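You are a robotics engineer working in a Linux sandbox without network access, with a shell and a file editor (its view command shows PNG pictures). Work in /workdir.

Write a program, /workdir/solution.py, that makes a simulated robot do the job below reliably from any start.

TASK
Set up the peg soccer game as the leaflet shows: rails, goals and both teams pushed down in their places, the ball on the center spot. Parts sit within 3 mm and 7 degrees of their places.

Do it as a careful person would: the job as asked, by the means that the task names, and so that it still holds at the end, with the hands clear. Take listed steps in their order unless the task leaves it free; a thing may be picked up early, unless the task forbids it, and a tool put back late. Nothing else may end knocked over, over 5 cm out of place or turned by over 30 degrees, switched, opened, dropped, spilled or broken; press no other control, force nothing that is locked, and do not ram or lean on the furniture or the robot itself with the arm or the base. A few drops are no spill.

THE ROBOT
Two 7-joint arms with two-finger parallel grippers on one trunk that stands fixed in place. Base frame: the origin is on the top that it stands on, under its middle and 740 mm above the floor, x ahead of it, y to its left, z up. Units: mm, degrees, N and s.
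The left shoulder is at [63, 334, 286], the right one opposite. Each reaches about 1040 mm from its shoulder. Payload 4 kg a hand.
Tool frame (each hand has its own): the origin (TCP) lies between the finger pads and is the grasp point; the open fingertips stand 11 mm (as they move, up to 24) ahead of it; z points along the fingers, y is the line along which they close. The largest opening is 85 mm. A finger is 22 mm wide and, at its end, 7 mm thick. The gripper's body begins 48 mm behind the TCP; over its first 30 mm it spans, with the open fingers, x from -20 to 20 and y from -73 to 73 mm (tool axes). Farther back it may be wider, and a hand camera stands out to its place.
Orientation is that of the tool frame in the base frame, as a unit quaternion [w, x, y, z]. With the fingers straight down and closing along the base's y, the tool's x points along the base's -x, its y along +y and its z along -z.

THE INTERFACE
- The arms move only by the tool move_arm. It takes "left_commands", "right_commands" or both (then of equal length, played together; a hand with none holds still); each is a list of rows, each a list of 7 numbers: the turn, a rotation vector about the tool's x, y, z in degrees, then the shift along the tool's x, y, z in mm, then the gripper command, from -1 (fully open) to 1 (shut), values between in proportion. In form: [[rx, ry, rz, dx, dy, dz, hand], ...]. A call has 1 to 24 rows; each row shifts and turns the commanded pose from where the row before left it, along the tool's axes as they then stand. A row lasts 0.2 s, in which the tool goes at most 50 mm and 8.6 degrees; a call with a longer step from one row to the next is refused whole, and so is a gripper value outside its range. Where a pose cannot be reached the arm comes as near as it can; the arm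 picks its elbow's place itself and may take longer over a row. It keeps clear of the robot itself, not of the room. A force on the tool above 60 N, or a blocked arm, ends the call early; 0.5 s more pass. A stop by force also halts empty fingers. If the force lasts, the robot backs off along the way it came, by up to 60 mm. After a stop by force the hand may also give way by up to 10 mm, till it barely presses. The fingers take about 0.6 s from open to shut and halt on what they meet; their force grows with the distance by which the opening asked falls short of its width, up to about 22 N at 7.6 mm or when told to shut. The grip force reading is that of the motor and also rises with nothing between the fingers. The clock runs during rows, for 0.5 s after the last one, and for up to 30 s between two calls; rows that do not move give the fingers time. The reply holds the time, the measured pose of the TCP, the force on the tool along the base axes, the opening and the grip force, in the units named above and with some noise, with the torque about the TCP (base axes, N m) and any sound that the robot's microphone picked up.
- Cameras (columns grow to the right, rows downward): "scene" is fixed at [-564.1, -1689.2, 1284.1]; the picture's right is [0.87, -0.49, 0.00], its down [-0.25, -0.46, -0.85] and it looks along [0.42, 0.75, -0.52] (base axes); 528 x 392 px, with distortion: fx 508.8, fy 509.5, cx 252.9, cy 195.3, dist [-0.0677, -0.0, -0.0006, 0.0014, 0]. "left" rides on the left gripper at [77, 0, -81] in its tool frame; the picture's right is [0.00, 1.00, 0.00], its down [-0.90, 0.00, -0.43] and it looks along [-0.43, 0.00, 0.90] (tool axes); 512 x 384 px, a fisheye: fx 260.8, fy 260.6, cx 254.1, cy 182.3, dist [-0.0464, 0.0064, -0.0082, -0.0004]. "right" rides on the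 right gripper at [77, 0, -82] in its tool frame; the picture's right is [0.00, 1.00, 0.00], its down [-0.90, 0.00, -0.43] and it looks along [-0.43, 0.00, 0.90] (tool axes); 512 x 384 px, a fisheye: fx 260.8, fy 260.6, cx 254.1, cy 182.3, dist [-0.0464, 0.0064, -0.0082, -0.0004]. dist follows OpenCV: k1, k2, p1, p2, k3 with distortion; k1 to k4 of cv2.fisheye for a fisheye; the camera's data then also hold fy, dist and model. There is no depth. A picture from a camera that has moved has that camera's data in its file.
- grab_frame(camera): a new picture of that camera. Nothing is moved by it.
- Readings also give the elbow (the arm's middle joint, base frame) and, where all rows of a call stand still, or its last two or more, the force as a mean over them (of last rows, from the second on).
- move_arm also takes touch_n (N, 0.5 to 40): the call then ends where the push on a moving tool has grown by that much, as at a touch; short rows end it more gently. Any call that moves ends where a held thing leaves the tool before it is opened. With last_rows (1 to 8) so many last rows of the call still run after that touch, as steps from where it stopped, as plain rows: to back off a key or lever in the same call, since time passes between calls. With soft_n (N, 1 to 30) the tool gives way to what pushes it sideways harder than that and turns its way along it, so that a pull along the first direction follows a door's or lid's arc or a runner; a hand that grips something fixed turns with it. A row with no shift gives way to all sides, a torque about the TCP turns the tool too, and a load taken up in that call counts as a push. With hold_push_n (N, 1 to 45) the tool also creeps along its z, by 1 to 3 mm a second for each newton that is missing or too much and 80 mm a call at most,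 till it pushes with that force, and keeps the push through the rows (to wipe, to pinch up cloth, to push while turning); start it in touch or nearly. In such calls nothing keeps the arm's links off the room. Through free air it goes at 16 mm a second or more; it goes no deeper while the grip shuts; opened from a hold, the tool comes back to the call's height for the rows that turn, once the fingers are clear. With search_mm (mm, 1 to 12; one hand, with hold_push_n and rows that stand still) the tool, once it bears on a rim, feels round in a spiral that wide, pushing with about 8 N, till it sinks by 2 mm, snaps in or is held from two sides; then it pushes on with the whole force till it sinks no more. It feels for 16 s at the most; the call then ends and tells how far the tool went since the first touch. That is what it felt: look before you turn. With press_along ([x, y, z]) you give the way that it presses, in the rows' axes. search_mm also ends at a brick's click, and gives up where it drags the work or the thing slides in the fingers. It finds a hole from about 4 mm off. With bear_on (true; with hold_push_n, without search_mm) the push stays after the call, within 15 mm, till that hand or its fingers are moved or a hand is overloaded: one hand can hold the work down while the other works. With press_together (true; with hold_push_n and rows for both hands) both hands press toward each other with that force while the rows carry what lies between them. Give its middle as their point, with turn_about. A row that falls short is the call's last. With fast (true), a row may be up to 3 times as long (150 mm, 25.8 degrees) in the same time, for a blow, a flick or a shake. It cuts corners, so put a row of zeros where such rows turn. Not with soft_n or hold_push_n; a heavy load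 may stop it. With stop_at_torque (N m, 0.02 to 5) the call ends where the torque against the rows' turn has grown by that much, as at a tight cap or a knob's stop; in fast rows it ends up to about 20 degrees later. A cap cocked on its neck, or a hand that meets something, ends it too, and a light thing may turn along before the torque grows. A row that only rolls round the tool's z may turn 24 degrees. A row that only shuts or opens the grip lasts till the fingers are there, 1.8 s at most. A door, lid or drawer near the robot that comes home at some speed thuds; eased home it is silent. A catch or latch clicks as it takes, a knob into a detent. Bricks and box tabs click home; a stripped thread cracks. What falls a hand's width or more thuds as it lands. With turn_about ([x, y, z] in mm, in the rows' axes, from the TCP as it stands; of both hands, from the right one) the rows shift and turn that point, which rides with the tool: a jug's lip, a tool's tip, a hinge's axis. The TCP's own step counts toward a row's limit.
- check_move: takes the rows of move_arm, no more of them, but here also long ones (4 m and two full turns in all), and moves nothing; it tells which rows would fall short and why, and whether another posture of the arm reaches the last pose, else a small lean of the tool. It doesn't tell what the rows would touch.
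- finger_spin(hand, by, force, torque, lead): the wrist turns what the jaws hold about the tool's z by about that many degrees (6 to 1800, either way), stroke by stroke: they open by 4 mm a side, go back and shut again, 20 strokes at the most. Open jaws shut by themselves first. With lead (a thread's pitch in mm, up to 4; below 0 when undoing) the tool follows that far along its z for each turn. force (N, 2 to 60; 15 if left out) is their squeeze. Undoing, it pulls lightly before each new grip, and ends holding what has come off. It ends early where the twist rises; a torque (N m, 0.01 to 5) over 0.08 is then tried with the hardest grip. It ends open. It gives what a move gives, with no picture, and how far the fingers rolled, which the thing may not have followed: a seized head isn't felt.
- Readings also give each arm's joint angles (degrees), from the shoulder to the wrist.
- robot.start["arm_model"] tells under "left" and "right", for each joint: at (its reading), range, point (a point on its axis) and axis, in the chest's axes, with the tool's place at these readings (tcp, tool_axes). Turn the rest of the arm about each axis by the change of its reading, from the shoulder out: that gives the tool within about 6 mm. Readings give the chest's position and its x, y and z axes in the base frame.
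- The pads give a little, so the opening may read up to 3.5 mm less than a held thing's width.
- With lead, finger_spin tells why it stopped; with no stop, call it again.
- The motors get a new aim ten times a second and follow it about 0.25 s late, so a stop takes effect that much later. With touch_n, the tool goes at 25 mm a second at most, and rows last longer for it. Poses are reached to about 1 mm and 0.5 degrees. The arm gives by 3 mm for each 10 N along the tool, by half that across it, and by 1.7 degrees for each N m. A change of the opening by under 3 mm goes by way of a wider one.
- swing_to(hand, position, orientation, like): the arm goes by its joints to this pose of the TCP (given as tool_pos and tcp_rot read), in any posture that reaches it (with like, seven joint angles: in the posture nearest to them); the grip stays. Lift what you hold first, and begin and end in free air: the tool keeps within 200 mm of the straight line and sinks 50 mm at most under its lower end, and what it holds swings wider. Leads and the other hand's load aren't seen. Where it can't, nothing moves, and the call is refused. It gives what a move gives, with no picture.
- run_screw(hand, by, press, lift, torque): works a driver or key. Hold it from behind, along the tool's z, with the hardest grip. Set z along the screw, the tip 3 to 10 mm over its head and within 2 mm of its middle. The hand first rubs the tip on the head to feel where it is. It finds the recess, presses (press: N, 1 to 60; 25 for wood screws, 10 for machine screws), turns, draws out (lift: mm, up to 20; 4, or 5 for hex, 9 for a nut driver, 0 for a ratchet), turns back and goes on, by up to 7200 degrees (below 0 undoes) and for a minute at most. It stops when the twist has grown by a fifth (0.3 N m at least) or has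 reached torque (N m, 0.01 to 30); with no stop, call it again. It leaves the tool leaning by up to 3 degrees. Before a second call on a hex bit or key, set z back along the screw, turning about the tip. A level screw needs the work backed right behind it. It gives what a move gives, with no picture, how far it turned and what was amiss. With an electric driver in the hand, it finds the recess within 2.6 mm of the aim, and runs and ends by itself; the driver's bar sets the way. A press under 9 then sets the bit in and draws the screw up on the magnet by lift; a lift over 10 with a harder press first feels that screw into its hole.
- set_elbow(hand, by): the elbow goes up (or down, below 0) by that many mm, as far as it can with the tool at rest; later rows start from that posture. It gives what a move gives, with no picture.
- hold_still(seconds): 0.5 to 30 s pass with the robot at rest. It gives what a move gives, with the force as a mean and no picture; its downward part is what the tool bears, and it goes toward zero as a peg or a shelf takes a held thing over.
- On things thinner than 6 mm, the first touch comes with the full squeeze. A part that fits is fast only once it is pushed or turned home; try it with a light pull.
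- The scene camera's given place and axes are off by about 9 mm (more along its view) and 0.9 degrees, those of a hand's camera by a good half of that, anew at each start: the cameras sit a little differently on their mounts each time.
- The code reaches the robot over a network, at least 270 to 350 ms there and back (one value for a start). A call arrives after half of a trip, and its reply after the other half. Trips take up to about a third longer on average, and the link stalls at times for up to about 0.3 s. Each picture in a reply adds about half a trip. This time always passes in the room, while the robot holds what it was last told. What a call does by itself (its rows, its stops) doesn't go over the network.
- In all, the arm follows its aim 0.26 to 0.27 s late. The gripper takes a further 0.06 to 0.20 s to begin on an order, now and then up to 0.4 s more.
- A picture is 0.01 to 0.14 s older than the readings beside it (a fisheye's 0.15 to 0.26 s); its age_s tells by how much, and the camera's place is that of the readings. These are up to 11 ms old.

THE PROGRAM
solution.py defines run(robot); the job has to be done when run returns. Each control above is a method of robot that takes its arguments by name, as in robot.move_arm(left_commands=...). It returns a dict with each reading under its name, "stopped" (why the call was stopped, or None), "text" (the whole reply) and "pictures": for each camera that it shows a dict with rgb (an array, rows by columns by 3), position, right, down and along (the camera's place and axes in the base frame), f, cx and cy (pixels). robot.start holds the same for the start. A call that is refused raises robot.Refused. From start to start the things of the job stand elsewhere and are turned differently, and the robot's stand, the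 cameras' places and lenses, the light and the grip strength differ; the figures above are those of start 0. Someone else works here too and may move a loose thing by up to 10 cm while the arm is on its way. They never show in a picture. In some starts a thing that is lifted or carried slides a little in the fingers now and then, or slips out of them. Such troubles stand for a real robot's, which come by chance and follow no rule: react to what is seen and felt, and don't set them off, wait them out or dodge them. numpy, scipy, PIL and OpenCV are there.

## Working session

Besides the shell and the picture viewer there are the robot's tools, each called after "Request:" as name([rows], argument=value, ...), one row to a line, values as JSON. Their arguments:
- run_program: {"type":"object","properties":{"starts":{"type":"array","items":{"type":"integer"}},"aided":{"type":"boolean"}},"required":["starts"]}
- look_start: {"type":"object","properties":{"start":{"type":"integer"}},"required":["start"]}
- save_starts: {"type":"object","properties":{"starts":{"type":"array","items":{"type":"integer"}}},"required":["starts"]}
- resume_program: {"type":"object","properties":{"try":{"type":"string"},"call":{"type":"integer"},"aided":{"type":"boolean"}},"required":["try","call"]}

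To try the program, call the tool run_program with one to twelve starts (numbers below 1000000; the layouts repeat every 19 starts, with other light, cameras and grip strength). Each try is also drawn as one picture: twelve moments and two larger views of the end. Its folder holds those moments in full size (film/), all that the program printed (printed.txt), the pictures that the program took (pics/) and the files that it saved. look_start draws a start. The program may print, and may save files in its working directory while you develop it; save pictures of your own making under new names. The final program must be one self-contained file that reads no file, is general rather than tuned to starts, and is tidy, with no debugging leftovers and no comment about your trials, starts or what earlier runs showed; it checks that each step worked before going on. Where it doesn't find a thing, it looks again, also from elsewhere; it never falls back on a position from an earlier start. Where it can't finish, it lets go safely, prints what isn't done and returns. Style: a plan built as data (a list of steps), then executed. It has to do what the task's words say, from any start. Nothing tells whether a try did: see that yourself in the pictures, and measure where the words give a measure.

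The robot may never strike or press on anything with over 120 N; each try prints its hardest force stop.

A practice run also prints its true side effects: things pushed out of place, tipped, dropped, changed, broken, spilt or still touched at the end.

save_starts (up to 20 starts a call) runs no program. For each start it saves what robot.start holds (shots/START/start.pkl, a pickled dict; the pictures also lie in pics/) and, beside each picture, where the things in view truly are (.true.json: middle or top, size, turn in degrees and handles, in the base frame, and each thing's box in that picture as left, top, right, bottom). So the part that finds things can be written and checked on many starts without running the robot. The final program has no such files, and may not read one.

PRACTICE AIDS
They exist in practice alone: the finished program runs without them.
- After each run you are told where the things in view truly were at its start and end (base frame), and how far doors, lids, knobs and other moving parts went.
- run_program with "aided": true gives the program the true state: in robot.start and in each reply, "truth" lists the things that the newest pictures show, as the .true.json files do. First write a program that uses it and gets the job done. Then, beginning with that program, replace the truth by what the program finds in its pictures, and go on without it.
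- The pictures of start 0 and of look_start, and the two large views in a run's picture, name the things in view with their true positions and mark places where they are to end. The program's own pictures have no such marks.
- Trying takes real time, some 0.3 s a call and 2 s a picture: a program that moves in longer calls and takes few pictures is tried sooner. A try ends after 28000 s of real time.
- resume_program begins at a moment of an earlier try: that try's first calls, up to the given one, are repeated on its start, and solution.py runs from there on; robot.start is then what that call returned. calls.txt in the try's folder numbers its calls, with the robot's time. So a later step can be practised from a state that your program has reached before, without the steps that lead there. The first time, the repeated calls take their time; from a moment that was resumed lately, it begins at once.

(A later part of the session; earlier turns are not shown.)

```bash
cd /workdir; cat src/e_room.py src/f_cell.py
```

```text
# ---------------------------------------------------------------- what is known about the table

TABLE = block((-2000, 2000), (-2000, 2000), (-99, 0))
UNSEEN_LEAFLET = [block((0, 330), (-290, 290), (-200, 0)).at(shift(-30) @ SHEET)]
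OTHER_KIT = [block((-350, 500), (beyond, 2000), (0, top)) for beyond, top in ((84, 25), (110, 90), (220, 275))]


class Room:
    """The boards, the leaflet and the parts, as last seen."""

    def __init__(self, bases):
        self.fixtures = MAST + [rod((*base, 0), (*base, 290), 48) for base in bases]
        self.pitch = Board("pitch", board_shape(100, 150, PITCH_TOP), PITCH_MARKS)
        self.rack = Board("rack", board_shape(120, 64.8, BOARD_TOP), RACK_MARKS)
        self.stand = Board("team stand", board_shape(150, 45, BOARD_TOP), STAND_MARKS)
        self.leaflet = None
        self.parts = []

    def boards(self):
        return [board.block() for board in (self.pitch, self.rack, self.stand) if board.pose is not None]

    def blocks(self, without=()):
        """Everything that stands on the table, with wide margins for what has not been seen yet."""
        blocks = self.fixtures + self.boards()
        blocks += [item for part in self.parts if part not in without for item in part.blocks()]
        if self.pitch.pose is None:
            return blocks + [block((0, 2000), (-2000, 2000), (0, 280))]
        pitch = frame(self.pitch.pose[:3, 3])
        leaflet = pitch @ shift(165) if self.leaflet is None else self.leaflet
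        blocks += [item.at(leaflet) for item in (UNSEEN_LEAFLET if self.leaflet is None else LEAFLET_BLOCKS) + WALL_BLOCKS]
        rack = pitch @ shift(y=250) if self.rack.pose is None else frame(self.rack.pose[:3, 3])
        return blocks + [item.at(rack) for item in OTHER_KIT]

    def loose(self, kind):
        return [part for part in self.parts if part.kind is kind and not part.placed]

    def move_board(self, board, pose):
        for part in self.parts:
            if part.board is board:
                part.pose = pose @ inverse(board.pose) @ part.pose
        board.pose = pose

    def fit_board(self, board, views, start=None, blocks=()):
        """Fits the board's pose to the views; tells whether that worked."""
        start, freedom = (board.pose, (sliding, (2, 2, 1.5))) if start is None else (start, ON_TABLE)
        inside = [part for part in self.parts if part.board is board]
        if board is self.pitch:
            blocks = [*blocks, *(item for part in self.parts for item in part.blocks())]
            match = partial(match_pitch, blocks=blocks)
        else:
            pieces = [(carry(inverse(board.pose) @ part.pose, points), colours)
                      for part in inside for points, colours in part.kind.shape.pieces]
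            others = [item for part in self.parts if part not in inside for item in part.blocks()]
            match = Shape(board.shape.pieces + pieces, []).matcher([*blocks, *others])
        fit = refine(match, views, start, freedom)
        trace("board", board.name, fit.pose[:2, 3], bearing(fit.pose[:3, 0]), fit.share, fit.hits)
        if fit.share < 0.45 or fit.hits < 40:
            return False
        self.move_board(board, fit.pose)
        return True

    def search_board(self, board, views):
        """Looks for a board that has been moved."""
        yaw = bearing(board.pose[:3, 0])
        pose = search(views, board.marks, board.pose[:2, 3], 140, yaw + np.arange(-45, 46, 3), 3.0)[1]
        return self.fit_board(board, views, pose)

    def find_rack(self, views):
        self.parts = [part for part in self.parts if part.board is not self.rack]
        score, self.rack.pose = search(views, RACK_MARKS + LONG_RAIL_MARKS, self.pitch.pose[:2, 3], 420, range(0, 360, 4))
        self.parts += [Part(kind, self.rack.pose @ place, self.rack) for kind, place in RACK_PLACES]
        return score > 0.5 and self.fit_board(self.rack, views_of(views, self.rack.pose[:3, 3]), self.rack.pose)

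    def find_stand(self, views):
        self.parts = [part for part in self.parts if part.board is not self.stand]
        score, self.stand.pose = search(views, STAND_MARKS, self.pitch.pose[:2, 3], 420, range(0, 180, 4))
        if score < 0.5 or not self.fit_board(self.stand, views_of(views, self.stand.pose[:3, 3]), self.stand.pose):
            return False
        for place in GOAL_PLACES:
            goal = Part(GOAL, self.stand.pose @ place, self.stand)
            fit = refine(GOAL_SHAPE.matcher(self.boards()), views_of(views, goal.middle), goal.pose,
                         (sliding, (1, 1, 1)), (3, 2.5))
            if fit.share > 0.42:
                self.parts.append(goal)
        return len(self.loose(GOAL)) == 2

    def find_small_parts(self, views, centre, reach):
        """Replaces what is known of the loose players and the ball near the centre by what the views show."""
        self.parts = [part for part in self.parts if part.placed or not part.kind.round
                      or np.abs(part.middle[:2] - centre[:2]).max() > reach - 10 or not views_of(views, part.middle)]
        for share, part in find_small_parts(views, centre, reach, self.boards(), self.blocks()):
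            trace("found", part.kind.name, part.middle, angle_between(part.pose[:3, 2], UP), share)
            self.parts.append(part)

    def free_spots(self):
        """Upright poses on the table round the pitch, well away from everything and from the table's edge."""
        spots = [self.pitch.pose @ shift(x, y) for x in range(-230, 231, 23) for y in range(-335, 141, 25)]
        points = np.array([spot[:3, 3] + 12 * UP for spot in spots])
        room = np.min([item.distance(points) for item in self.blocks()], 0)
        merit = np.minimum(room, 70) - norm(points - self.pitch.pose[:3, 3]) / 10
        chosen = []
        for k in np.argsort(-merit):
            if room[k] > 35 and all(norm(points[k] - points[other]) > 45 for other in chosen):
                chosen.append(k)
        return [spots[k] for k in chosen[:14]]


# ---------------------------------------------------------------- moving about and looking

LOW_THINGS = block((-2000, 2000), (-2000, 2000), (0, 58))
SURVEY_SPOTS = [(0, 255), (-210, 60), (-200, -240), (-20, -300), (190, -310)]
FURTHER_SPOTS = [(120, 0), (-130, -120), (130, -190), (-150, 190), (280, -280), (-130, -340), (-270, -130), (170, 240)]


class Cell:
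    """Both arms in the room."""

    def __init__(self, robot):
        self.robot = robot
        self.arms = [Arm(robot, "left"), Arm(robot, "right")]
        self.room = Room([arm.base for arm in self.arms])
        self.active = None

    def other(self, arm):
        return self.arms[1 - self.arms.index(arm)]

    def obstacles(self, arm, without=()):
        """What the arm has to avoid once the other one has made way, which it does unless it holds a part."""
        other = self.other(arm)
        busy = other.blocks() if other.held else [rod(other.shoulder, other.shoulder + 450 * UP, 60)]
        return [TABLE] + self.room.blocks(without) + busy

    def travel(self, arm, goal, rest=3, then=()):
        """Takes the hand to the goal by the lowest clear way, if it can go on from there through then."""
        other = self.other(arm)
        if self.active is not arm and not other.held:
            self.active = other
            self.park(other)
        self.active = arm
        blocks, beads = [TABLE] + self.room.blocks() + other.blocks(), arm.beads()
        least = min(3.0, gaps([arm.aim, goal], beads, blocks).min() - 1)
        ways = product((14, 5), (100, 125, 150, 190, 250, 335, 390), (0, 50, 110, -60))
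        lowest = min(arm.aim[2, 3], goal[2, 3])
        for wanted, height, bow in sorted(ways, key=lambda way: max(way[1], lowest) + abs(way[2]) - 30 * way[0]):
            poses = arm.crossing(arm.aim, goal, height, bow)
            if gaps(poses[:-1], beads, blocks + [LOW_THINGS]).min() < wanted:
                continue
            dense = np.array(arm.rows_through(poses, 16)[0])
            if (arm.strain(dense).max() < max(1.15, arm.strain([arm.aim])[0] + 0.05)
                    and gaps(dense, beads, blocks).min() >= least):
                if arm.can_follow([*poses, *then]):
                    if poses[-2][2, 3] > goal[2, 3] + 5:
                        arm.go(poses[:-1], rest=1)
                        return arm.go([goal], 20, rest=rest)
                    return arm.go(poses, rest=rest)
                if not arm.can_follow([*arm.crossing(arm.aim, goal, 335, 0), *then]):
                    break
        raise NoWay(f"the {arm.name} hand finds no clear way")

    def park(self, arm):
        heading = np.sign(arm.base[1]) * 58
        spot = carry(flat(*arm.base, heading), (370, 0, 335))
        if norm(arm.aim[:3, 3] - spot) > 30:
            self.travel(arm, hand_pose(spot, heading + np.clip(arm.roll_of(arm.aim), -90, 90)), rest=0)

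    def first_reachable(self, choices, purpose):
        """Goes to the cheapest choice (cost, arm, pose, further poses, ...) that can be reached; gives it."""
        tried = []
        for choice in sorted(choices, key=lambda choice: choice[0]):
            _, arm, pose, then = choice[:4]
            if any(arm is a and norm(turn_of(inverse(p) @ pose)) < 18 for a, p in tried):
                continue
            try:
                self.travel(arm, pose, then=then)
                return choice
            except NoWay:
                trace("no way", arm.name, pose[:3, 3], heading_and_lean(pose))
                tried.append((arm, pose))
                if len(tried) == 12:
                    break
        raise NoWay(f"no hand can get there {purpose}")

    def effort(self, arm, poses):
        """A cost for taking the arm to each pose; infinite where it cannot be held."""
        strain = arm.strain(poses)
        rolling = np.abs(arm.roll_of(poses) - arm.roll_of(arm.aim)) / 300
        return np.where((strain < 1) & (poses[:, 2, 2] < -0.45), 2 * strain ** 2 + rolling, np.inf)

    def look(self, point, distance, heading=None, tilt=0.0, arms=None):
        """Takes a picture of the point, as nearly from the given side and as steeply as the arms can."""
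        poses, costs = [], []
        for turned, tilted, scale in product(range(0, 360, 15), (0, -15, 15, 30), (1, 1.3, 1.7)):
            pose = hand_pose((0, 0, 0), turned + (heading or 0)) @ turn(y=-tilt - tilted)
            pose[:3, 3] = point - carry(pose @ CAMERA_MOUNT, distance * scale * unit((0, -0.16, 1)))
            poses.append(pose)
            costs.append(abs(tilted) / 20 + 3 * (scale - 1) + (heading is not None) * abs(wrap(turned)) / 35)
        poses, choices = np.array(poses), []
        for arm in arms or [arm for arm in self.arms if not arm.held]:
            total = costs + self.effort(arm, poses) + (arm is not self.active) * 1.0
            able = np.isfinite(total)
            clear = gaps(poses[able], arm.beads(), self.obstacles(arm) + [LOW_THINGS]) > 20
            choices += [(cost, arm, pose, ()) for cost, pose in zip(total[able][clear], poses[able][clear])]
        return self.first_reachable(choices, "to look")[1].picture()

    def look_round(self, point, distance, count=2):
        """Pictures of the point from different sides."""
        views = [self.look(point, distance)]
        for k in range(1, count):
            views.append(self.look(point, distance, bearing(views[0].eye - point) + (100, -100, 180)[k - 1]))
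        return views

    def find_pitch(self):
        """Finds the pitch roughly, in the first pictures or else in further ones."""
        pictures = self.robot.start["pictures"]
        views = [View(pictures["scene"], white_balance(pictures["scene"]["rgb"]))]
        views += [View(pictures[arm.name], arm.gains, arm.pose) for arm in self.arms]
        for arm in self.arms:
            arm.go([shift(z=max(0, 335 - arm.aim[2, 3])) @ arm.aim])
        for y in (0, -350, 350, None):
            score, pose = search(views, PITCH_MARKS, (400, 0), 600, range(0, 360, 10), 8.0)
            if score > 0.2:
                self.room.pitch.pose = pose
                return
            if y is not None:
                views = [self.look(np.array([340, y, 0]), 450, 180)]
        raise Trouble("the pitch is not to be found")

    def calibrate(self, arm):
        """Finds where the arm's camera sits, and with it where the pitch is; gives the views."""
        pitch = self.room.pitch
        views = [self.look(carry(pitch.pose, (20, 0, 0)), 390, 180, 0, [arm])]
        score, pose = search(views, PITCH_MARKS, pitch.pose[:2, 3], 150, range(0, 360, 3), 3.0)
        if score < 0.6:
            raise Trouble(f"the {arm.name} camera does not show the pitch")
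        arm.mount, pitch.pose, _ = calibrate(views, arm.mount, pose)
        centre = carry(pitch.pose, (0, 0, PITCH_TOP))
        around, side = bearing(centre[:2] - arm.base), np.sign(arm.roll_of(arm.aim))
        for roll, tilt in ((120, 22), (20, -12), (-70, 15), (-130, -8)):
            views.append(self.look(centre, 230, around + side * roll, tilt, [arm]))
            arm.mount, pitch.pose, share = calibrate(views, arm.mount, pitch.pose)
        trace("calibrated", arm.name, pitch.pose[:2, 3], bearing(pitch.pose[:3, 0]), share)
        if share < 0.6:
            raise Trouble(f"the {arm.name} camera's views of the pitch do not agree")
        return views

    def read_leaflet(self, views):
        for distance, heading in ((210, 180), (170, 150), (260, 210)):
            fit = find_leaflet(views, self.room.pitch.pose)
            trace("leaflet", fit.pose[:2, 3], bearing(fit.pose[:3, 0]), fit.share)
            found = fit.share > 0.5
            self.room.leaflet = fit.pose if found else None
            point = carry(fit.pose, on_diagram(0, 0)) if found else self.room.pitch.pose[:3, 3] + (190, 0, 40)
            views.append(self.look(point, distance if found else distance + 120, heading))
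            line_up = found and read_line_up(views[-1:], fit.pose)
            if line_up:
                return line_up
        raise Trouble("the leaflet cannot be read")

    def missing(self):
        """The kinds of small parts of which not all have been found."""
        counts = {PLAYERS["red"]: 4, PLAYERS["blue"]: 4, BALL: 1}
        return [kind for kind, count in counts.items() if sum(part.kind is kind for part in self.room.parts) < count]

    def look_at_spots(self, spots, distance):
        views = []
        for spot in spots:
            try:
                views.append(self.look(carry(self.room.pitch.pose, (*spot, 0)), distance))
            except NoWay:
                continue
        return views

    def survey(self):
        """Finds everything; gives the line-up that the leaflet shows."""
        room = self.room
        self.find_pitch()
        far, near = sorted(self.arms, key=lambda arm: -norm(arm.aim[:2, 3] - room.pitch.pose[:2, 3]))
        views = persist(self.calibrate, near) + persist(self.calibrate, far)
        line_up = self.read_leaflet(views)
        for spots, distance in ((SURVEY_SPOTS, 300), (FURTHER_SPOTS, 240)):
            views += self.look_at_spots(spots, distance)
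            boards = room.find_rack(views) & room.find_stand(views)
            room.find_small_parts(views, carry(room.pitch.pose, (0, -80, 0)), 420)
            if boards and not self.missing():
                break
        if not boards:
            raise Trouble("the rails and goals are not to be found")
        return line_up

    def find_again(self, point, reach=150):
        """Looks afresh at the small parts round a point."""
        point = np.array([point[0], point[1], 10.0])
        self.room.find_small_parts(self.look_round(point, 1.4 * reach + 60), point, reach)

    def find_all_again(self):
        views = self.look_at_spots([(0, 0)] + SURVEY_SPOTS + FURTHER_SPOTS, 280)
        self.room.find_small_parts(views, carry(self.room.pitch.pose, (0, -80, 0)), 440)

    def check_board(self, board, view, blocks=()):
        """Brings a board's pose up to date; looks from further off if it is no longer where it was."""
        before = board.pose
        if self.room.fit_board(board, [view], blocks=blocks) or self.room.search_board(board, [view]):
            return norm(board.pose[:2, 3] - before[:2, 3]) < 6
        if not self.room.search_board(board, self.look_round(board.pose[:3, 3], 330)):
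            raise Trouble(f"the {board.name} is not to be found")
        return False


def persist(action, *arguments, tries=2):
    """Does something, and again if it did not work."""
    for left in reversed(range(tries)):
        try:
            return action(*arguments)
        except Trouble as trouble:
            trace("trouble:", trouble.args[0])
            if not left:
                raise
```

```bash
cd /workdir; cat src/g_handle.py src/h_plan.py src/z_dbg.py dev.py build.sh
```

```text
# ---------------------------------------------------------------- handling parts

ABOVE_PART, ABOVE_PLACE = 48.0, 12.0


def spun_toward(kind, pose, direction):
    """The same pose of a part, with its y as near to the direction as its symmetry allows."""
    local = direction @ pose[:3, :3]
    angle = bearing(local) - 90
    return pose @ turn(z=angle if kind.round else 180 * round(angle / 180))


def between_pads(kind, pose):
    """What becomes of a part's pose in the tool frame when the pads close on it."""
    pose = spun_toward(kind, pose, np.array([0, 1.0, 0]))
    contact = carry(pose, carry(inverse(pose), PAD_POINT) * (1, 0, 1))
    return shift(contact[0], 0, contact[2]) @ swing(pose[:3, 1], (0, 1, 0)) @ shift(*-contact) @ pose


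class Guesses:
    """Where a part's place may truly be, as shifts and turns from where it was seen; tries narrow them down."""

    def __init__(self, kind):
        random = np.random.default_rng(0)
        spread = (0.7, 0.45, 0.25) if not kind.round else (0.7, 0.7, 0.0)
        self.kind = kind
        self.samples = random.normal(size=(1500, 3)) * spread * random.choice((1, 1, 2.5), (1500, 1))
        self.samples[0] = 0
        self.weights = np.ones(len(self.samples))

    def chance(self, offset):
        error = self.samples - offset
        across = np.abs(error[:, 1]) + max(self.kind.feet) * np.radians(np.abs(error[:, 2]))
        return 1 / (1 + np.hypot(error[:, 0] / self.kind.play[0], across / self.kind.play[1]) ** 6)

    def rule_out(self, offset):
        self.weights *= 1 - 0.9 * self.chance(offset)

    def best(self):
        if self.weights.min() == 1:
            return self.samples[0]
        return max(self.samples[:400], key=lambda offset: self.weights @ self.chance(offset))


class Handler(Cell):
    """Picks parts up and puts them down."""

    def ways_to_hold(self, arm, kind, grip, poses, blocks, opening):
        """(cost, tool pose) for each of the part's poses and spins at which the hand has room for this grip."""
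        tools = np.array([pose @ spin for pose in poses for spin in kind.spins]) @ inverse(grip)
        costs = self.effort(arm, tools)
        tools, costs = tools[np.isfinite(costs)], costs[np.isfinite(costs)]
        beads = hand_beads(round(opening))
        floors = [TABLE] + self.room.boards()
        room = np.minimum(gaps(tools, beads, floors, 9.0) + 3, gaps(tools, beads, [b for b in blocks if not any(
            np.array_equal(b.pose, floor.pose) for floor in floors)], 12.0))
        tools, costs, room = tools[room > 3.5], costs[room > 3.5], room[room > 3.5]
        for height in (16, 32, ABOVE_PART):
            room = np.minimum(room, gaps(shift(z=height) @ tools, beads, blocks, 12.0))
        costs = costs + 40 / np.maximum(room, 0.1) ** 2
        return sorted(zip(costs[room > 3.5], tools[room > 3.5]), key=lambda way: way[0])

    def grasps(self, part, targets):
        """The ways to take a part so that it can be put down at one of the targets."""
        kind, choices = part.kind, []
        pose = part.pose if part.upright else spun_toward(kind, part.pose, np.cross(UP, part.pose[:3, 2]))
        for arm in self.arms:
            blocks = self.obstacles(arm, [part])
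            for cost, grip in sorted(kind.grips, key=lambda item: item[0]):
                if sum(choice[0] < cost + 0.5 for choice in choices if choice[1] is arm) > 12:
                    break
                takes = self.ways_to_hold(arm, kind, grip, [pose], blocks, kind.opening)
                puts = takes and self.ways_to_hold(arm, kind, grip, targets, blocks, kind.width + 10)
                if puts:
                    cost += puts[0][0] + (arm is not self.active) * 0.6
                    choices += [(cost + more, arm, shift(z=ABOVE_PART) @ tool, [tool], grip) for more, tool in takes]
        return choices

    def refit(self, part, view):
        """Measures a resting part again from near by; tells whether it is still there."""
        if part.board is not None:
            return self.check_board(part.board, view)
        match = part.kind.shape.matcher(self.room.blocks([part]))
        fit = refine(match, [view], part.pose, (sliding, (5, 5, 5)))
        trace("refit", part.kind.name, fit.pose[:3, 3], fit.pose[:3, 3] - part.pose[:3, 3], fit.share, fit.hits)
        if fit.share < 0.45 or fit.hits < 15:
            return False
        part.pose = fit.pose
        return True

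    def pick(self, part, choices):
        """Takes the part by one of the choices, looking at it on the way down; gives the arm."""
        kind = part.kind
        _, arm, _, (tool,), _ = self.first_reachable(choices, f"to take the {kind.name}")
        trace("pick", kind.name, arm.name, tool[:3, 3], heading_and_lean(tool))
        relative = inverse(part.pose) @ tool
        arm.fingers(kind.opening)
        if not self.refit(part, arm.picture()):
            raise Moved(f"the {kind.name} is not where it was")
        tool = part.pose @ relative
        arm.go([shift(z=ABOVE_PART) @ tool], 10, rest=1)
        if arm.move([tool], 5, rest=2, touch=5):
            arm.lift(ABOVE_PART)
            raise Moved(f"the fingers met something beside the {kind.name}")
        if part.board is None:
            if not self.refit(part, arm.picture()):
                arm.lift(ABOVE_PART)
                raise Moved(f"the {kind.name} is not between the fingers")
            tool = part.pose @ relative
            arm.go([tool], 10, rest=1)
        arm.fingers(0)
        trace("closed", arm.opening, arm.force, (inverse(tool) @ arm.pose)[:3, 3])
        if abs(arm.opening - kind.width + 1) > 3:
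            arm.fingers(kind.opening)
            arm.lift(ABOVE_PART)
            raise Moved(f"the fingers did not close on the {kind.name}")
        self.room.parts.remove(part)
        arm.held = Part(kind, between_pads(kind, inverse(arm.pose) @ part.pose))
        arm.go([shift(z=14) @ arm.aim], 4)
        arm.lift(ABOVE_PART)
        return arm

    def fit_held(self, arm, views, sizes, start=None):
        """Fits the held part's pose to views that are given in the tool frame."""
        held = arm.held
        start = held.pose if start is None else start
        fingers = finger_blocks(arm.opening + 1)
        matchers = {True: held.kind.shape.matcher(held=True), False: held.kind.shape.matcher(fingers)}
        freedom = about(carry(inverse(start), PAD_POINT)), sizes
        return refine(lambda view, pose, reach: matchers[view.camera == arm.name](view, pose, reach), views, start, freedom)

    def has_slid(self, arm, view):
        """Whether the hand's own picture disagrees with how the part is thought to lie in it."""
        held = arm.held
        fit = self.fit_held(arm, [view.seen_from(view.tool)], (0.3, 0.3, 0.3, 0.2, 0.5, 0.2))
        moved = norm(carry(fit.pose, held.kind.shape.points) - carry(held.pose, held.kind.shape.points)).max()
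        trace("own view", fit.share, fit.hits, moved, (inverse(held.pose) @ fit.pose)[:3, 3])
        return fit.share < 0.6 or moved > 1.5

    def show(self, arm):
        """Holds the part before the other hand's camera and measures how it lies in the fingers."""
        held, other = arm.held, self.other(arm)
        centre = self.room.pitch.pose[:3, 3] + (-25, 0, 165)
        angle = 45 if held.kind.round else 15
        spots = np.array([hand_pose(centre, heading) for heading in (-angle, angle, 180 - angle, 180 + angle)])
        self.first_reachable([(cost, arm, pose, ()) for cost, pose in zip(self.effort(arm, spots), spots)
                              if np.isfinite(cost)], "to show the part")
        views = [arm.picture().seen_from(arm.pose)]
        point = carry(arm.pose, held.middle)
        distance = 150 + 0.3 * held.kind.shape.size[0]
        views.append(self.look(point, distance, np.sign(other.base[1]) * 90, 35, [other]).seen_from(arm.pose))
        heading = heading_and_lean(arm.aim)[0]
        arm.go([hand_pose(centre, 2 * 180 * round(heading / 180) - heading)], rest=3)
        views.append(other.picture().seen_from(arm.pose))
        pivot, loose = about(carry(inverse(held.pose), PAD_POINT)), (6, 0.3, 6, 0.3, 10, 0.3)
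        fit = self.fit_held(arm, views, loose)
        if fit.share < 0.7:
            starts = [pivot(held.pose, (x, 0, z, 0, tilt, 0)) for x, z, tilt in product((-7, 0, 7), (-7, 0), (-16, -6, 6, 16))]
            fit = max([fit] + [self.fit_held(arm, views, loose, start) for start in starts], key=lambda f: f.share)
        step = inverse(held.pose) @ fit.pose
        trace("shown", fit.share, fit.hits, step[:3, 3], turn_of(step))
        self.active = other
        self.park(other)
        if fit.share < 0.45:
            raise Trouble(f"it is not clear how the {held.kind.name} lies in the fingers")
        held.pose = fit.pose

    def bring(self, arm, targets, height):
        """Carries the held part to this height over one of the targets; gives that target, suitably spun."""
        held = arm.held
        ways = self.ways_to_hold(arm, held.kind, held.pose, targets, self.obstacles(arm), held.kind.width + 10)
        choices = [(cost, arm, shift(z=height) @ tool, [tool]) for cost, tool in ways]
        return self.first_reachable(choices, f"to put the {held.kind.name} down")[3][0] @ held.pose

    def height_over(self, arm, target):
        """How high the held part's higher foot is over its place."""
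        feet = [(x, 0, 0) for x in arm.held.kind.feet]
        return carry(inverse(target) @ arm.pose @ arm.held.pose, feet)[:, 2].max()

    def feel_in(self, arm, target, guesses, tries):
        """Lowers the part with light touches, at the likeliest spots in turn, until it goes home."""
        kind = arm.held.kind
        for _ in range(tries):
            tool = target @ flat(*guesses.best()) @ inverse(arm.held.pose)
            arm.go([shift(z=kind.depth + 3) @ tool], 5, rest=2)
            lag = np.clip((arm.pose[:3, 3] - arm.aim[:3, 3]) * (1, 1, 0), -1, 1)
            tool = shift(*-0.5 * lag) @ tool
            arm.move([shift(z=kind.depth + 2) @ tool, shift(z=-2.5) @ tool], 1.3, touch=4)
            height = self.height_over(arm, target)
            reached = inverse(target) @ arm.pose @ arm.held.pose
            trace("touch", height, reached[:2, 3], bearing(reached[:3, 0]), arm.force @ target[:3, :3], arm.torque @ target[:3, :3])
            for _ in range(3):
                if height > kind.depth - 1.5:
                    break
                tool = shift(*np.clip(arm.force * (1, 1, 0) / 10, -0.7, 0.7)) @ tool
                arm.move([shift(z=min(height, 0) - 3) @ tool], 1.0, touch=5)
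                before, height = height, self.height_over(arm, target)
                trace("  push", height, arm.force @ target[:3, :3], arm.torque @ target[:3, :3])
                if height < 1.5:
                    return True
                if before - height < 0.5:
                    break
            arm.go([shift(z=max(kind.depth + 3 - height, 0) + 1) @ arm.aim], 5)
            if height > kind.depth + 2:
                return False
            guesses.rule_out(np.array([*reached[:2, 3], bearing(reached[:3, 0])]))
        return False

    def let_go(self, arm):
        """Opens the fingers a little and rises; gives the part as it was left."""
        part = Part(arm.held.kind, arm.pose @ arm.held.pose)
        if arm.force[2] > 3:
            arm.go([shift(z=(arm.force[2] - 2) / 4) @ arm.aim], 1.5)
        arm.held = None
        arm.fingers(part.kind.width + 10)
        arm.go([shift(z=20) @ arm.aim], 6)
        arm.lift(ABOVE_PART - 10)
        return part

    def lower(self, arm, target):
        """Sets the held part down on what is under it."""
        tool = target @ inverse(arm.held.pose)
        arm.go([shift(z=4) @ tool], 5, rest=2)
        arm.move([shift(z=-4) @ tool], 0.6, touch=1.5)
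        trace("lowered", self.height_over(arm, target), arm.force)

    def set_down(self, arm, spots):
        """Puts the held part down on one of the spots."""
        target = self.bring(arm, spots, ABOVE_PLACE)
        if self.has_slid(arm, arm.picture()):
            self.show(arm)
            target = self.bring(arm, spots, ABOVE_PLACE)
        self.lower(arm, target)
        part = self.let_go(arm)
        part.pose = frame((*part.pose[:2, 3], target[2, 3]), target[:3, :3])
        part.set_aside = True
        self.room.parts.append(part)

    def seat(self, arm, place):
        """Puts the held part into its place, which is given in the pitch's frame."""
        kind, pitch = arm.held.kind, self.room.pitch
        shown = kind in (LONG_RAIL, END_RAIL)
        if shown:
            self.show(arm)
        guesses = Guesses(kind)
        for _ in range(6):
            spun = inverse(pitch.pose) @ self.bring(arm, [pitch.pose @ place], kind.depth + ABOVE_PLACE)
            view = arm.picture()
            if not self.check_board(pitch, view, [item.at(arm.pose) for item in arm.held.blocks()]):
                continue
            if self.has_slid(arm, view) and not shown:
                self.show(arm)
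                shown = True
                continue
            if kind is BALL:
                return self.lower(arm, pitch.pose @ spun)
            if self.feel_in(arm, pitch.pose @ spun, guesses, 6):
                return
            arm.lift(ABOVE_PLACE)
            self.show(arm)
            shown, guesses = True, Guesses(kind)
        raise Trouble(f"the {kind.name} does not go into its place")


# ---------------------------------------------------------------- the plan

@dataclass(eq=False)
class Step:
    """Put a part of this kind in this place (a pose in the pitch's frame)."""
    name: str
    kind: Kind
    place: np.ndarray
    part: Part = None


def make_plan(line_up):
    """The leaflet's steps, in its order."""
    plan = [Step(f"{name} long rail", LONG_RAIL, flat(x, 0, 90, 7)) for name, x in (("far", 85), ("near", -85))]
    ends = (("red", 1), ("blue", -1))
    plan += [Step(f"end rail at the {team} end", END_RAIL, flat(0, 134 * side, 0, 18)) for team, side in ends]
    plan += [Step(f"goal at the {team} end", GOAL, flat(0, 115 * side, 0, 6)) for team, side in ends]
    plan += [Step(f"{team} player at {hole}", PLAYERS[team], flat(*hole, 0, 7))
             for team, _ in ends for hole in line_up[team]]
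    return plan + [Step("ball on the center spot", BALL, flat(0, 0, 0, 17))]


class Job(Handler):
    """Executes a plan."""

    def take(self, part, choices):
        """Picks the part up and gives the arm, or None if no hand gets there."""
        try:
            return self.pick(part, choices) if choices else None
        except NoWay:
            return None
        except Moved:
            if part.board is None:
                self.find_again(part.middle)
            raise

    def move_aside(self, part):
        """Stands a player or the ball on a free spot, or else lays it there so that it can be stood up next."""
        spots = self.room.free_spots()
        arm = self.take(part, self.grasps(part, spots))
        if not arm and not part.upright and not part.set_aside:
            lying = [spot @ shift(z=9) @ turn(z=yaw) @ turn(y=90) @ shift(z=-25)
                     for spot in spots[:3] for yaw in range(0, 360, 45)]
            spots = [pose for pose in lying if self.grasps(Part(part.kind, pose), spots[3:6])]
            arm = spots and self.take(part, self.grasps(part, spots))
        if arm:
            self.set_down(arm, spots)
        return bool(arm)

    def small_parts_near(self, beads, within):
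        """The loose players and balls that are so near to the beads, nearest first."""
        parts = {part: gaps([np.eye(4)], beads, part.blocks(), within)[0]
                 for part in self.room.parts if part.kind.round and not part.placed}
        return sorted((part for part in parts if parts[part] < within), key=parts.get)

    def fetch(self, step):
        """Picks up a part for the step in a grip that suits its place, making room first if need be; gives the arm."""
        room = self.room
        for _ in range(8):
            if not room.loose(step.kind):
                self.find_all_again()
            goal = Part(step.kind, room.pitch.pose @ step.place)
            parts = sorted(room.loose(step.kind), key=lambda part: norm(part.middle - goal.middle))
            if not parts:
                raise Trouble(f"no {step.kind.name} is to be found")
            if any(self.move_aside(part) for part in self.small_parts_near(goal.beads(), 6)):
                continue
            for part in parts:
                arm = self.take(part, [choice for choice in self.grasps(part, [goal.pose]) if choice[0] < 9])
                if arm:
                    return arm
            near = self.small_parts_near(np.vstack([part.beads() for part in (*parts, goal)]), 70)
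            if not any(self.move_aside(part) for part in near if not (part.set_aside and part.upright)):
                break
        raise Trouble(f"no {step.kind.name} can be taken to its place")

    def in_place(self, step, views):
        """Whether the views show the step's part in its place."""
        part = step.part
        match = part.kind.shape.matcher(self.room.blocks([part]))
        fit = refine(match, views, part.pose, (sliding, (2, 2, 1)), (4, 2.5))
        off = norm(fit.pose[:3, 3] - part.pose[:3, 3])
        trace("in place", step.name, fit.share, fit.hits, off)
        return fit.share > 0.2 and off < 3

    def look_for_dropped(self, arm, kind):
        point = arm.pose[:3, 3]
        arm.fingers(kind.opening)
        if not kind.round:
            for distance in (330, 230):
                self.look_round(np.array([*point[:2], 20]), distance, 4)
            raise SystemError("dropped")
        self.find_again(point, 200)

    def do(self, step):
        room = self.room
        try:
            arm = self.fetch(step)
            try:
                self.seat(arm, step.place)
            except Trouble:
                if arm.held and step.kind.round:
                    self.set_down(arm, room.free_spots())
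                raise
        except Dropped as drop:
            self.look_for_dropped(*drop.args[1:])
            raise
        self.let_go(arm)
        step.part = Part(step.kind, room.pitch.pose @ step.place, room.pitch, placed=True)
        room.parts.append(step.part)
        view = arm.picture()
        room.fit_board(room.pitch, [view])
        self.in_place(step, [view])

    def execute(self, plan):
        for step in plan:
            trace("=== step", step.name)
            persist(self.do, step, tries=5)
        for arm in self.arms:
            self.park(arm)


def run(robot):
    job, plan = Job(robot), []
    try:
        plan = make_plan(job.survey())
        job.execute(plan)
        print("The game is set up.")
    except Trouble as trouble:
        print(f"Stopped: {trouble.args[0]}. Not done: {', '.join(s.name for s in plan if s.part is None) or 'everything'}.")


import time as _time
TRACE = {"file": None, "robot": None, "t0": _time.process_time()}
def trace(*items):
    np.set_printoptions(precision=2, suppress=True, linewidth=200)
    def fmt(x):
        if isinstance(x, (float, np.floating)): return f"{x:.2f}"
        if isinstance(x, tuple): return "(" + " ".join(fmt(y) for y in x) + ")"
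        return str(x)
    r = TRACE["robot"]
    head = f"[{r.calls} t{r.t:.0f} c{_time.process_time() - TRACE['t0']:.0f}]" if r else ""
    print(head, *map(fmt, items), file=TRACE["file"], flush=True)
import pickle,time,sys,os,traceback,zlib
import numpy as np
import cv2
def slim(r):
    r={k:v for k,v in r.items() if k not in ('scene','left','right')}
    if r.get('pictures'): r['pictures']={c:{**p,'rgb':cv2.imencode('.png',p['rgb'])[1]} for c,p in r['pictures'].items()}
    return r
class Wrap:
    """Logs every call for offline study."""
    def __init__(s,robot):
        s._r=robot; s.start=robot.start; s.Refused=robot.Refused; s.log=[('start',{},robot.start)]; s.truth=robot.start.get('truth'); s.t=0; s.calls=0
    def __getattr__(s,name):
        f=getattr(s._r,name)
        def g(**kw):
            r=f(**kw); s.log.append((name,kw,slim(r))); s.calls=len(s.log)-1; s.t=r.get('t',s.t)
            if r.get('truth'): s.truth=r['truth']
            if r.get('stopped') and "row's line" not in r['stopped']: s.core.trace('STOP',r['stopped'][:150])
            if 'sound' in r['text'] or 'microphone' in r['text']: s.core.trace('SOUND',[l for l in r['text'].split('\n') if 'sound' in l or 'microphone' in l])
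            return r
        return g
    def dump(s,**extra):
        for _,_,r in s.log:
            for c in ('scene','left','right'):
                if c in r and isinstance(r[c],dict) and 'rgb' in r[c]: del r[c]
        pickle.dump((s.log,extra),open('log.pkl','wb'))
def main(robot,core):
    w=Wrap(robot); w.core=core; core.TRACE['robot']=w; core.TRACE['file']=open('trace.txt','w')
    jobs=[]; J=core.Job
    class Job(J):
        def __init__(s,r): J.__init__(s,r); jobs.append(s)
    core.Job=Job
    try: core.run(w)
    except Exception: traceback.print_exc(file=core.TRACE['file']); print('CRASH',traceback.format_exc()[-400:])
    finally:
        core.TRACE['file'].flush(); j=jobs[0]
        w.dump(mounts={a.name:a.mount for a in j.arms},pitch=j.room.pitch.pose)
#!/bin/bash
cd /workdir; cat src/[a-z]_*.py > core.py
python3 -m pyflakes core.py 2>/dev/null
{ cat core.py; cat <<'X'

_run = run
def run(robot):
    import sys; sys.path.insert(0, '/workdir')
    import dev, types
    class G:
        def __getattr__(s, k): return _run if k == 'run' else globals()[k]
        def __setattr__(s, k, v): globals()[k] = v
    dev.main(robot, G())
X
} > solution.py
```

```bash
cd /workdir; sort -k2 -n v/mem.txt | tail -2; pkill -f mem.txt; ls -la runs/014_start5; cut -c1-220 runs/014_start5/trace.txt | tail -70
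```

```text
22:16:01 2472 12.32 50
22:15:30 2490 10.87 50
total 35548
drwxr-xr-x  4 agent agent     4096 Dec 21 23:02 .
drwxr-xr-x 39 agent agent     4096 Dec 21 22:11 ..
-rw-r--r--  1 agent agent    14922 Jan  1  1970 calls.txt
drwxr-xr-x  2 agent agent     4096 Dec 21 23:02 film
-rw-r--r--  1 agent agent  1600917 Jan  1  1970 film.png
-rw-r--r--  1 agent agent 34635138 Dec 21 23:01 log.pkl
drwxr-xr-x  2 agent agent    12288 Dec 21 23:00 pics
-rw-r--r--  1 agent agent      339 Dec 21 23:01 printed.txt
-rw-r--r--  1 agent agent    85287 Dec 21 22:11 solution.py
-rw-r--r--  1 agent agent    26685 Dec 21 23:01 trace.txt
[622 t1307 c352] found blue player [ 371.48 -354.7    27.15] 0.00 0.78
[622 t1307 c352] found blue player [195.95  -6.72  27.15] 0.00 0.78
[622 t1307 c352] found red player [ 455.63 -382.16   27.15] 0.00 0.78
[622 t1307 c352] found blue player [ 473.02 -326.12   27.15] 0.00 0.72
[622 t1307 c352] found red player [ 515.66 -319.79    9.  ] 90.00 0.60
[622 t1307 c352] found blue player [493.48  -4.62   9.  ] 90.00 0.48
[622 t1307 c352] trouble: no end rail is to be found
[622 t1307 c353] no way left [393.77 112.51 161.01] (75.00 [-28.98   7.76])
[622 t1307 c354] no way left [479.61 130.81 218.93] (45.00 [-21.21  21.21])
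[625 t1342 c356] no way left [341.85 271.6  187.19] (-90.00 [0. 0.])
[625 t1342 c357] no way left [342.95 271.9  187.19] (-60.00 [-0.  0.])
[625 t1342 c357] no way left [340.75 271.9  187.19] (-120.00 [0. 0.])
[625 t1342 c358] no way left [343.76 272.7  187.19] (-30.00 [-0.  0.])
[625 t1342 c360] no way left [344.06 273.81 187.19] (0.00 [-0.  0.])
[625 t1342 c360] no way left [339.95 272.7  187.19] (-150.00 [0. 0.])
[625 t1342 c361] no way left [343.76 274.91 187.19] (30.00 [-0. -0.])
[625 t1342 c363] no way left [342.95 275.71 187.19] (60.00 [-0. -0.])
[625 t1342 c364] no way left [341.85 276.01 187.19] (90.00 [-0. -0.])
[625 t1342 c365] no way left [340.75 275.71 187.19] (120.00 [ 0. -0.])
[625 t1342 c366] no way left [329.86 318.55 181.39] (-75.00 [-14.49  -3.88])
[625 t1342 c367] no way left [353.84 318.55 181.39] (-105.00 [-14.49   3.88])
[628 t1359 c368] no way left [ 235.91 -216.54  181.39] (-150.00 [-7.5  12.99])
[639 t1375 c369] no way left [532.17  58.35 180.25] (30.00 [-7.5  12.99])
[641 t1375 c370] no way left [513.66  76.86 180.25] (60.00 [-12.99   7.5 ])
[643 t1375 c370] no way left [513.66 -10.74 180.25] (-60.00 [12.99  7.5 ])
[645 t1375 c370] no way left [519.66  64.35 265.36] (-135.00 [-10.61  10.61])
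[647 t1375 c370] no way left [532.17   7.77 180.25] (-30.00 [ 7.5  12.99])
[649 t1375 c370] no way left [513.09 125.31 161.01] (75.00 [-28.98   7.76])
[651 t1375 c371] no way left [531.12  44.52 265.36] (-165.00 [-3.88 14.49])
[653 t1375 c372] no way left [463.65 125.31 161.01] (105.00 [-28.98  -7.76])
[655 t1375 c372] no way left [488.37 127.41 251.94] (90.00 [-15.  -0.])
[657 t1375 c372] no way left [503.27  88.67 375.21] (75.00 [-0. -0.])
[659 t1375 c373] no way left [499.11  73.15 377.33] (-105.00 [-14.49   3.88])
[661 t1375 c373] no way left [473.47  88.67 375.21] (105.00 [ 0. -0.])
[667 t1397 c375] no way left [239.76 216.34 181.39] (-150.00 [-7.5  12.99])
[667 t1397 c376] no way left [174.36 149.38 180.25] (-120.00 [12.99 -7.5 ])
[667 t1397 c377] no way left [199.64 142.6  180.25] (-90.00 [15.  0.])
[667 t1397 c378] no way left [250.22 193.18 180.25] (-0.00 [-0. 15.])
[667 t1397 c379] no way left [243.44 218.46 180.25] (30.00 [-7.5  12.99])
[667 t1397 c380] no way left [197.52 192.61 187.19] (-165.00 [0. 0.])
[667 t1397 c381] no way left [198.09 191.62 187.19] (-135.00 [0. 0.])
[667 t1397 c382] no way left [197.52 193.75 187.19] (165.00 [ 0. -0.])
[667 t1397 c383] no way left [199.07 191.05 187.19] (-105.00 [0. 0.])
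[667 t1397 c384] no way left [200.21 191.05 187.19] (-75.00 [-0.  0.])
[667 t1397 c385] no way left [201.2  191.62 187.19] (-45.00 [-0.  0.])
[667 t1397 c386] no way left [176.48 153.06 181.39] (60.00 [12.99 -7.5 ])
[673 t1418 c387] no way left [137.62 -97.68 181.39] (-120.00 [-12.99   7.5 ])
[675 t1418 c388] no way left [  65.61 -150.89  180.25] (-165.00 [  3.88 -14.49])
[678 t1426 c389] no way left [514.61 276.45 187.19] (-15.00 [-0.  0.])
[678 t1426 c390] no way left [514.04 275.47 187.19] (-45.00 [-0.  0.])
[678 t1426 c391] no way left [514.61 277.59 187.19] (15.00 [-0. -0.])
[678 t1426 c392] no way left [513.05 274.9  187.19] (-75.00 [-0.  0.])
[678 t1426 c393] no way left [514.04 278.58 187.19] (45.00 [-0. -0.])
[678 t1426 c394] no way left [511.91 274.9  187.19] (-105.00 [0. 0.])
[678 t1426 c395] no way left [513.05 279.15 187.19] (75.00 [-0. -0.])
[678 t1426 c396] no way left [510.93 275.47 187.19] (-135.00 [0. 0.])
[678 t1426 c397] no way left [511.91 279.15 187.19] (105.00 [ 0. -0.])
[678 t1426 c398] no way left [510.93 278.58 187.19] (135.00 [ 0. -0.])
[678 t1426 c399] no way left [466.16 277.02 181.39] (0.00 [ -0. -15.])
[678 t1426 c400] no way left [472.37 300.19 181.39] (-30.00 [ -7.5  -12.99])
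[678 t1426 c442] found red player [ 317.34 -319.65   27.15] 0.00 0.85
[678 t1426 c442] found red player [ 455.38 -382.46   27.15] 0.00 0.80
[678 t1426 c442] found ball [243.51 -98.34  10.05] 0.03 0.78
[678 t1426 c442] found blue player [ 371.42 -354.85   27.15] 0.00 0.78
[678 t1426 c442] found red player [ 499.39 -168.47   27.15] 0.00 0.77
[678 t1426 c442] found blue player [195.93  -6.59  27.15] 0.00 0.76
[678 t1426 c442] found blue player [ 472.75 -326.35   27.15] 0.00 0.74
[678 t1426 c442] found red player [ 515.23 -320.39    9.  ] 90.00 0.65
[678 t1426 c442] found blue player [491.16  -5.86   9.  ] 90.00 0.49
[678 t1426 c442] trouble: no end rail is to be found
```

```bash
cd /workdir; for s in 1 2 4 5 6 7 8 9 12 14 16 18; do echo "--- $s"; grep -E "trouble|STOP|SOUND|no way|Trace" runs/014_start$s/trace.txt | grep -v "push on the tool grew\|touch" | cut -c1-200 | awk '{k=$0; sub(/^\[[^]]*\] /,"",k); split(k,a," "); kk=a[1]" "a[2]" "a[3]; if(kk==p){n++} else {if(n>0)print "   (+"n")"; n=0; print $0}; p=kk}' | head -24; done
```

```text
--- 1
[254 t523 c76] STOP stopped in row 8 (right hand): the held thing left the tool; the commanded pose is now the measured one
[261 t533 c81] trouble: the red player slipped out of the right hand
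--- 2
--- 4
[316 t648 c84] no way left [ 243.81 -323.8    88.27] (16.00 [-0. -0.])
   (+5)
[359 t732 c96] no way right [213.74 -37.51 260.68] (-165.00 [ 12.94 -48.3 ])
   (+1)
[368 t751 c98] trouble: no hand can get there to look
[472 t944 c114] no way left [ 185.09 -298.94   76.  ] (-84.02 [-0.01 -0.02])
--- 5
[450 t976 c90] trouble: the end rail does not go into its place
[460 t994 c93] no way left [ 239.6  -214.42  180.25] (30.00 [-7.5  12.99])
   (+38)
[510 t1065 c161] trouble: no end rail is to be found
[510 t1065 c162] no way left [393.77 112.51 161.01] (75.00 [-28.98   7.76])
   (+52)
[566 t1186 c258] trouble: no end rail is to be found
[566 t1186 c260] no way left [393.77 112.51 161.01] (75.00 [-28.98   7.76])
   (+52)
[622 t1307 c352] trouble: no end rail is to be found
[622 t1307 c353] no way left [393.77 112.51 161.01] (75.00 [-28.98   7.76])
   (+52)
[678 t1426 c442] trouble: no end rail is to be found
--- 6
[163 t367 c70] STOP stopped in row 10 (left hand): the held thing left the tool; the commanded pose is now the measured one
Traceback (most recent call last):
--- 7
--- 8
[267 t562 c87] no way left [ 100.5  -221.82   88.27] (39.54 [-0. -0.])
--- 9
[112 t259 c45] trouble: no hand can get there to show the part
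[157 t342 c74] trouble: no long rail is to be found
--- 12
[270 t548 c91] no way left [316.93 -35.28  69.7 ] (48.02 [ 0.08 -0.07])
   (+23)
[316 t548 c103] trouble: no hand can get there to put the red player down
[331 t600 c105] no way right [329.1  -26.41  72.06] (36.02 [-17.74  24.39])
   (+43)
[486 t762 c167] trouble: no red player is to be found
[491 t796 c167] no way right [364.55 197.29 187.19] (-75.00 [-0.  0.])
   (+42)
[606 t886 c235] trouble: no red player is to be found
[611 t920 c236] no way right [364.55 197.29 187.19] (-75.00 [-0.  0.])
   (+42)
[726 t1010 c308] trouble: no red player is to be found
[731 t1043 c308] no way right [364.55 197.29 187.19] (-75.00 [-0.  0.])
   (+42)
[846 t1133 c381] trouble: no red player is to be found
[851 t1167 c382] no way right [364.55 197.29 187.19] (-75.00 [-0.  0.])
   (+42)
[966 t1257 c448] trouble: no red player is to be found
--- 14
[252 t506 c79] trouble: the red player slipped out of the left hand
[289 t578 c89] STOP stopped in row 11 (left hand): the held thing left the tool; the commanded pose is now the measured one
[297 t592 c94] trouble: the red player slipped out of the left hand
--- 16
[300 t625 c97] trouble: the red player slipped out of the right hand
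[360 t747 c113] trouble: the blue player is not where it was
[385 t803 c122] no way left [ 150.7  -294.94   89.81] (-16.28 [2.8 9.6])
   (+8)
[462 t958 c139] STOP stopped in row 6 (left hand): the held thing left the tool; the commanded pose is now the measured one
[470 t975 c142] trouble: the blue player slipped out of the left hand
[519 t1075 c315] trouble: no blue player can be taken to its place
--- 18
```

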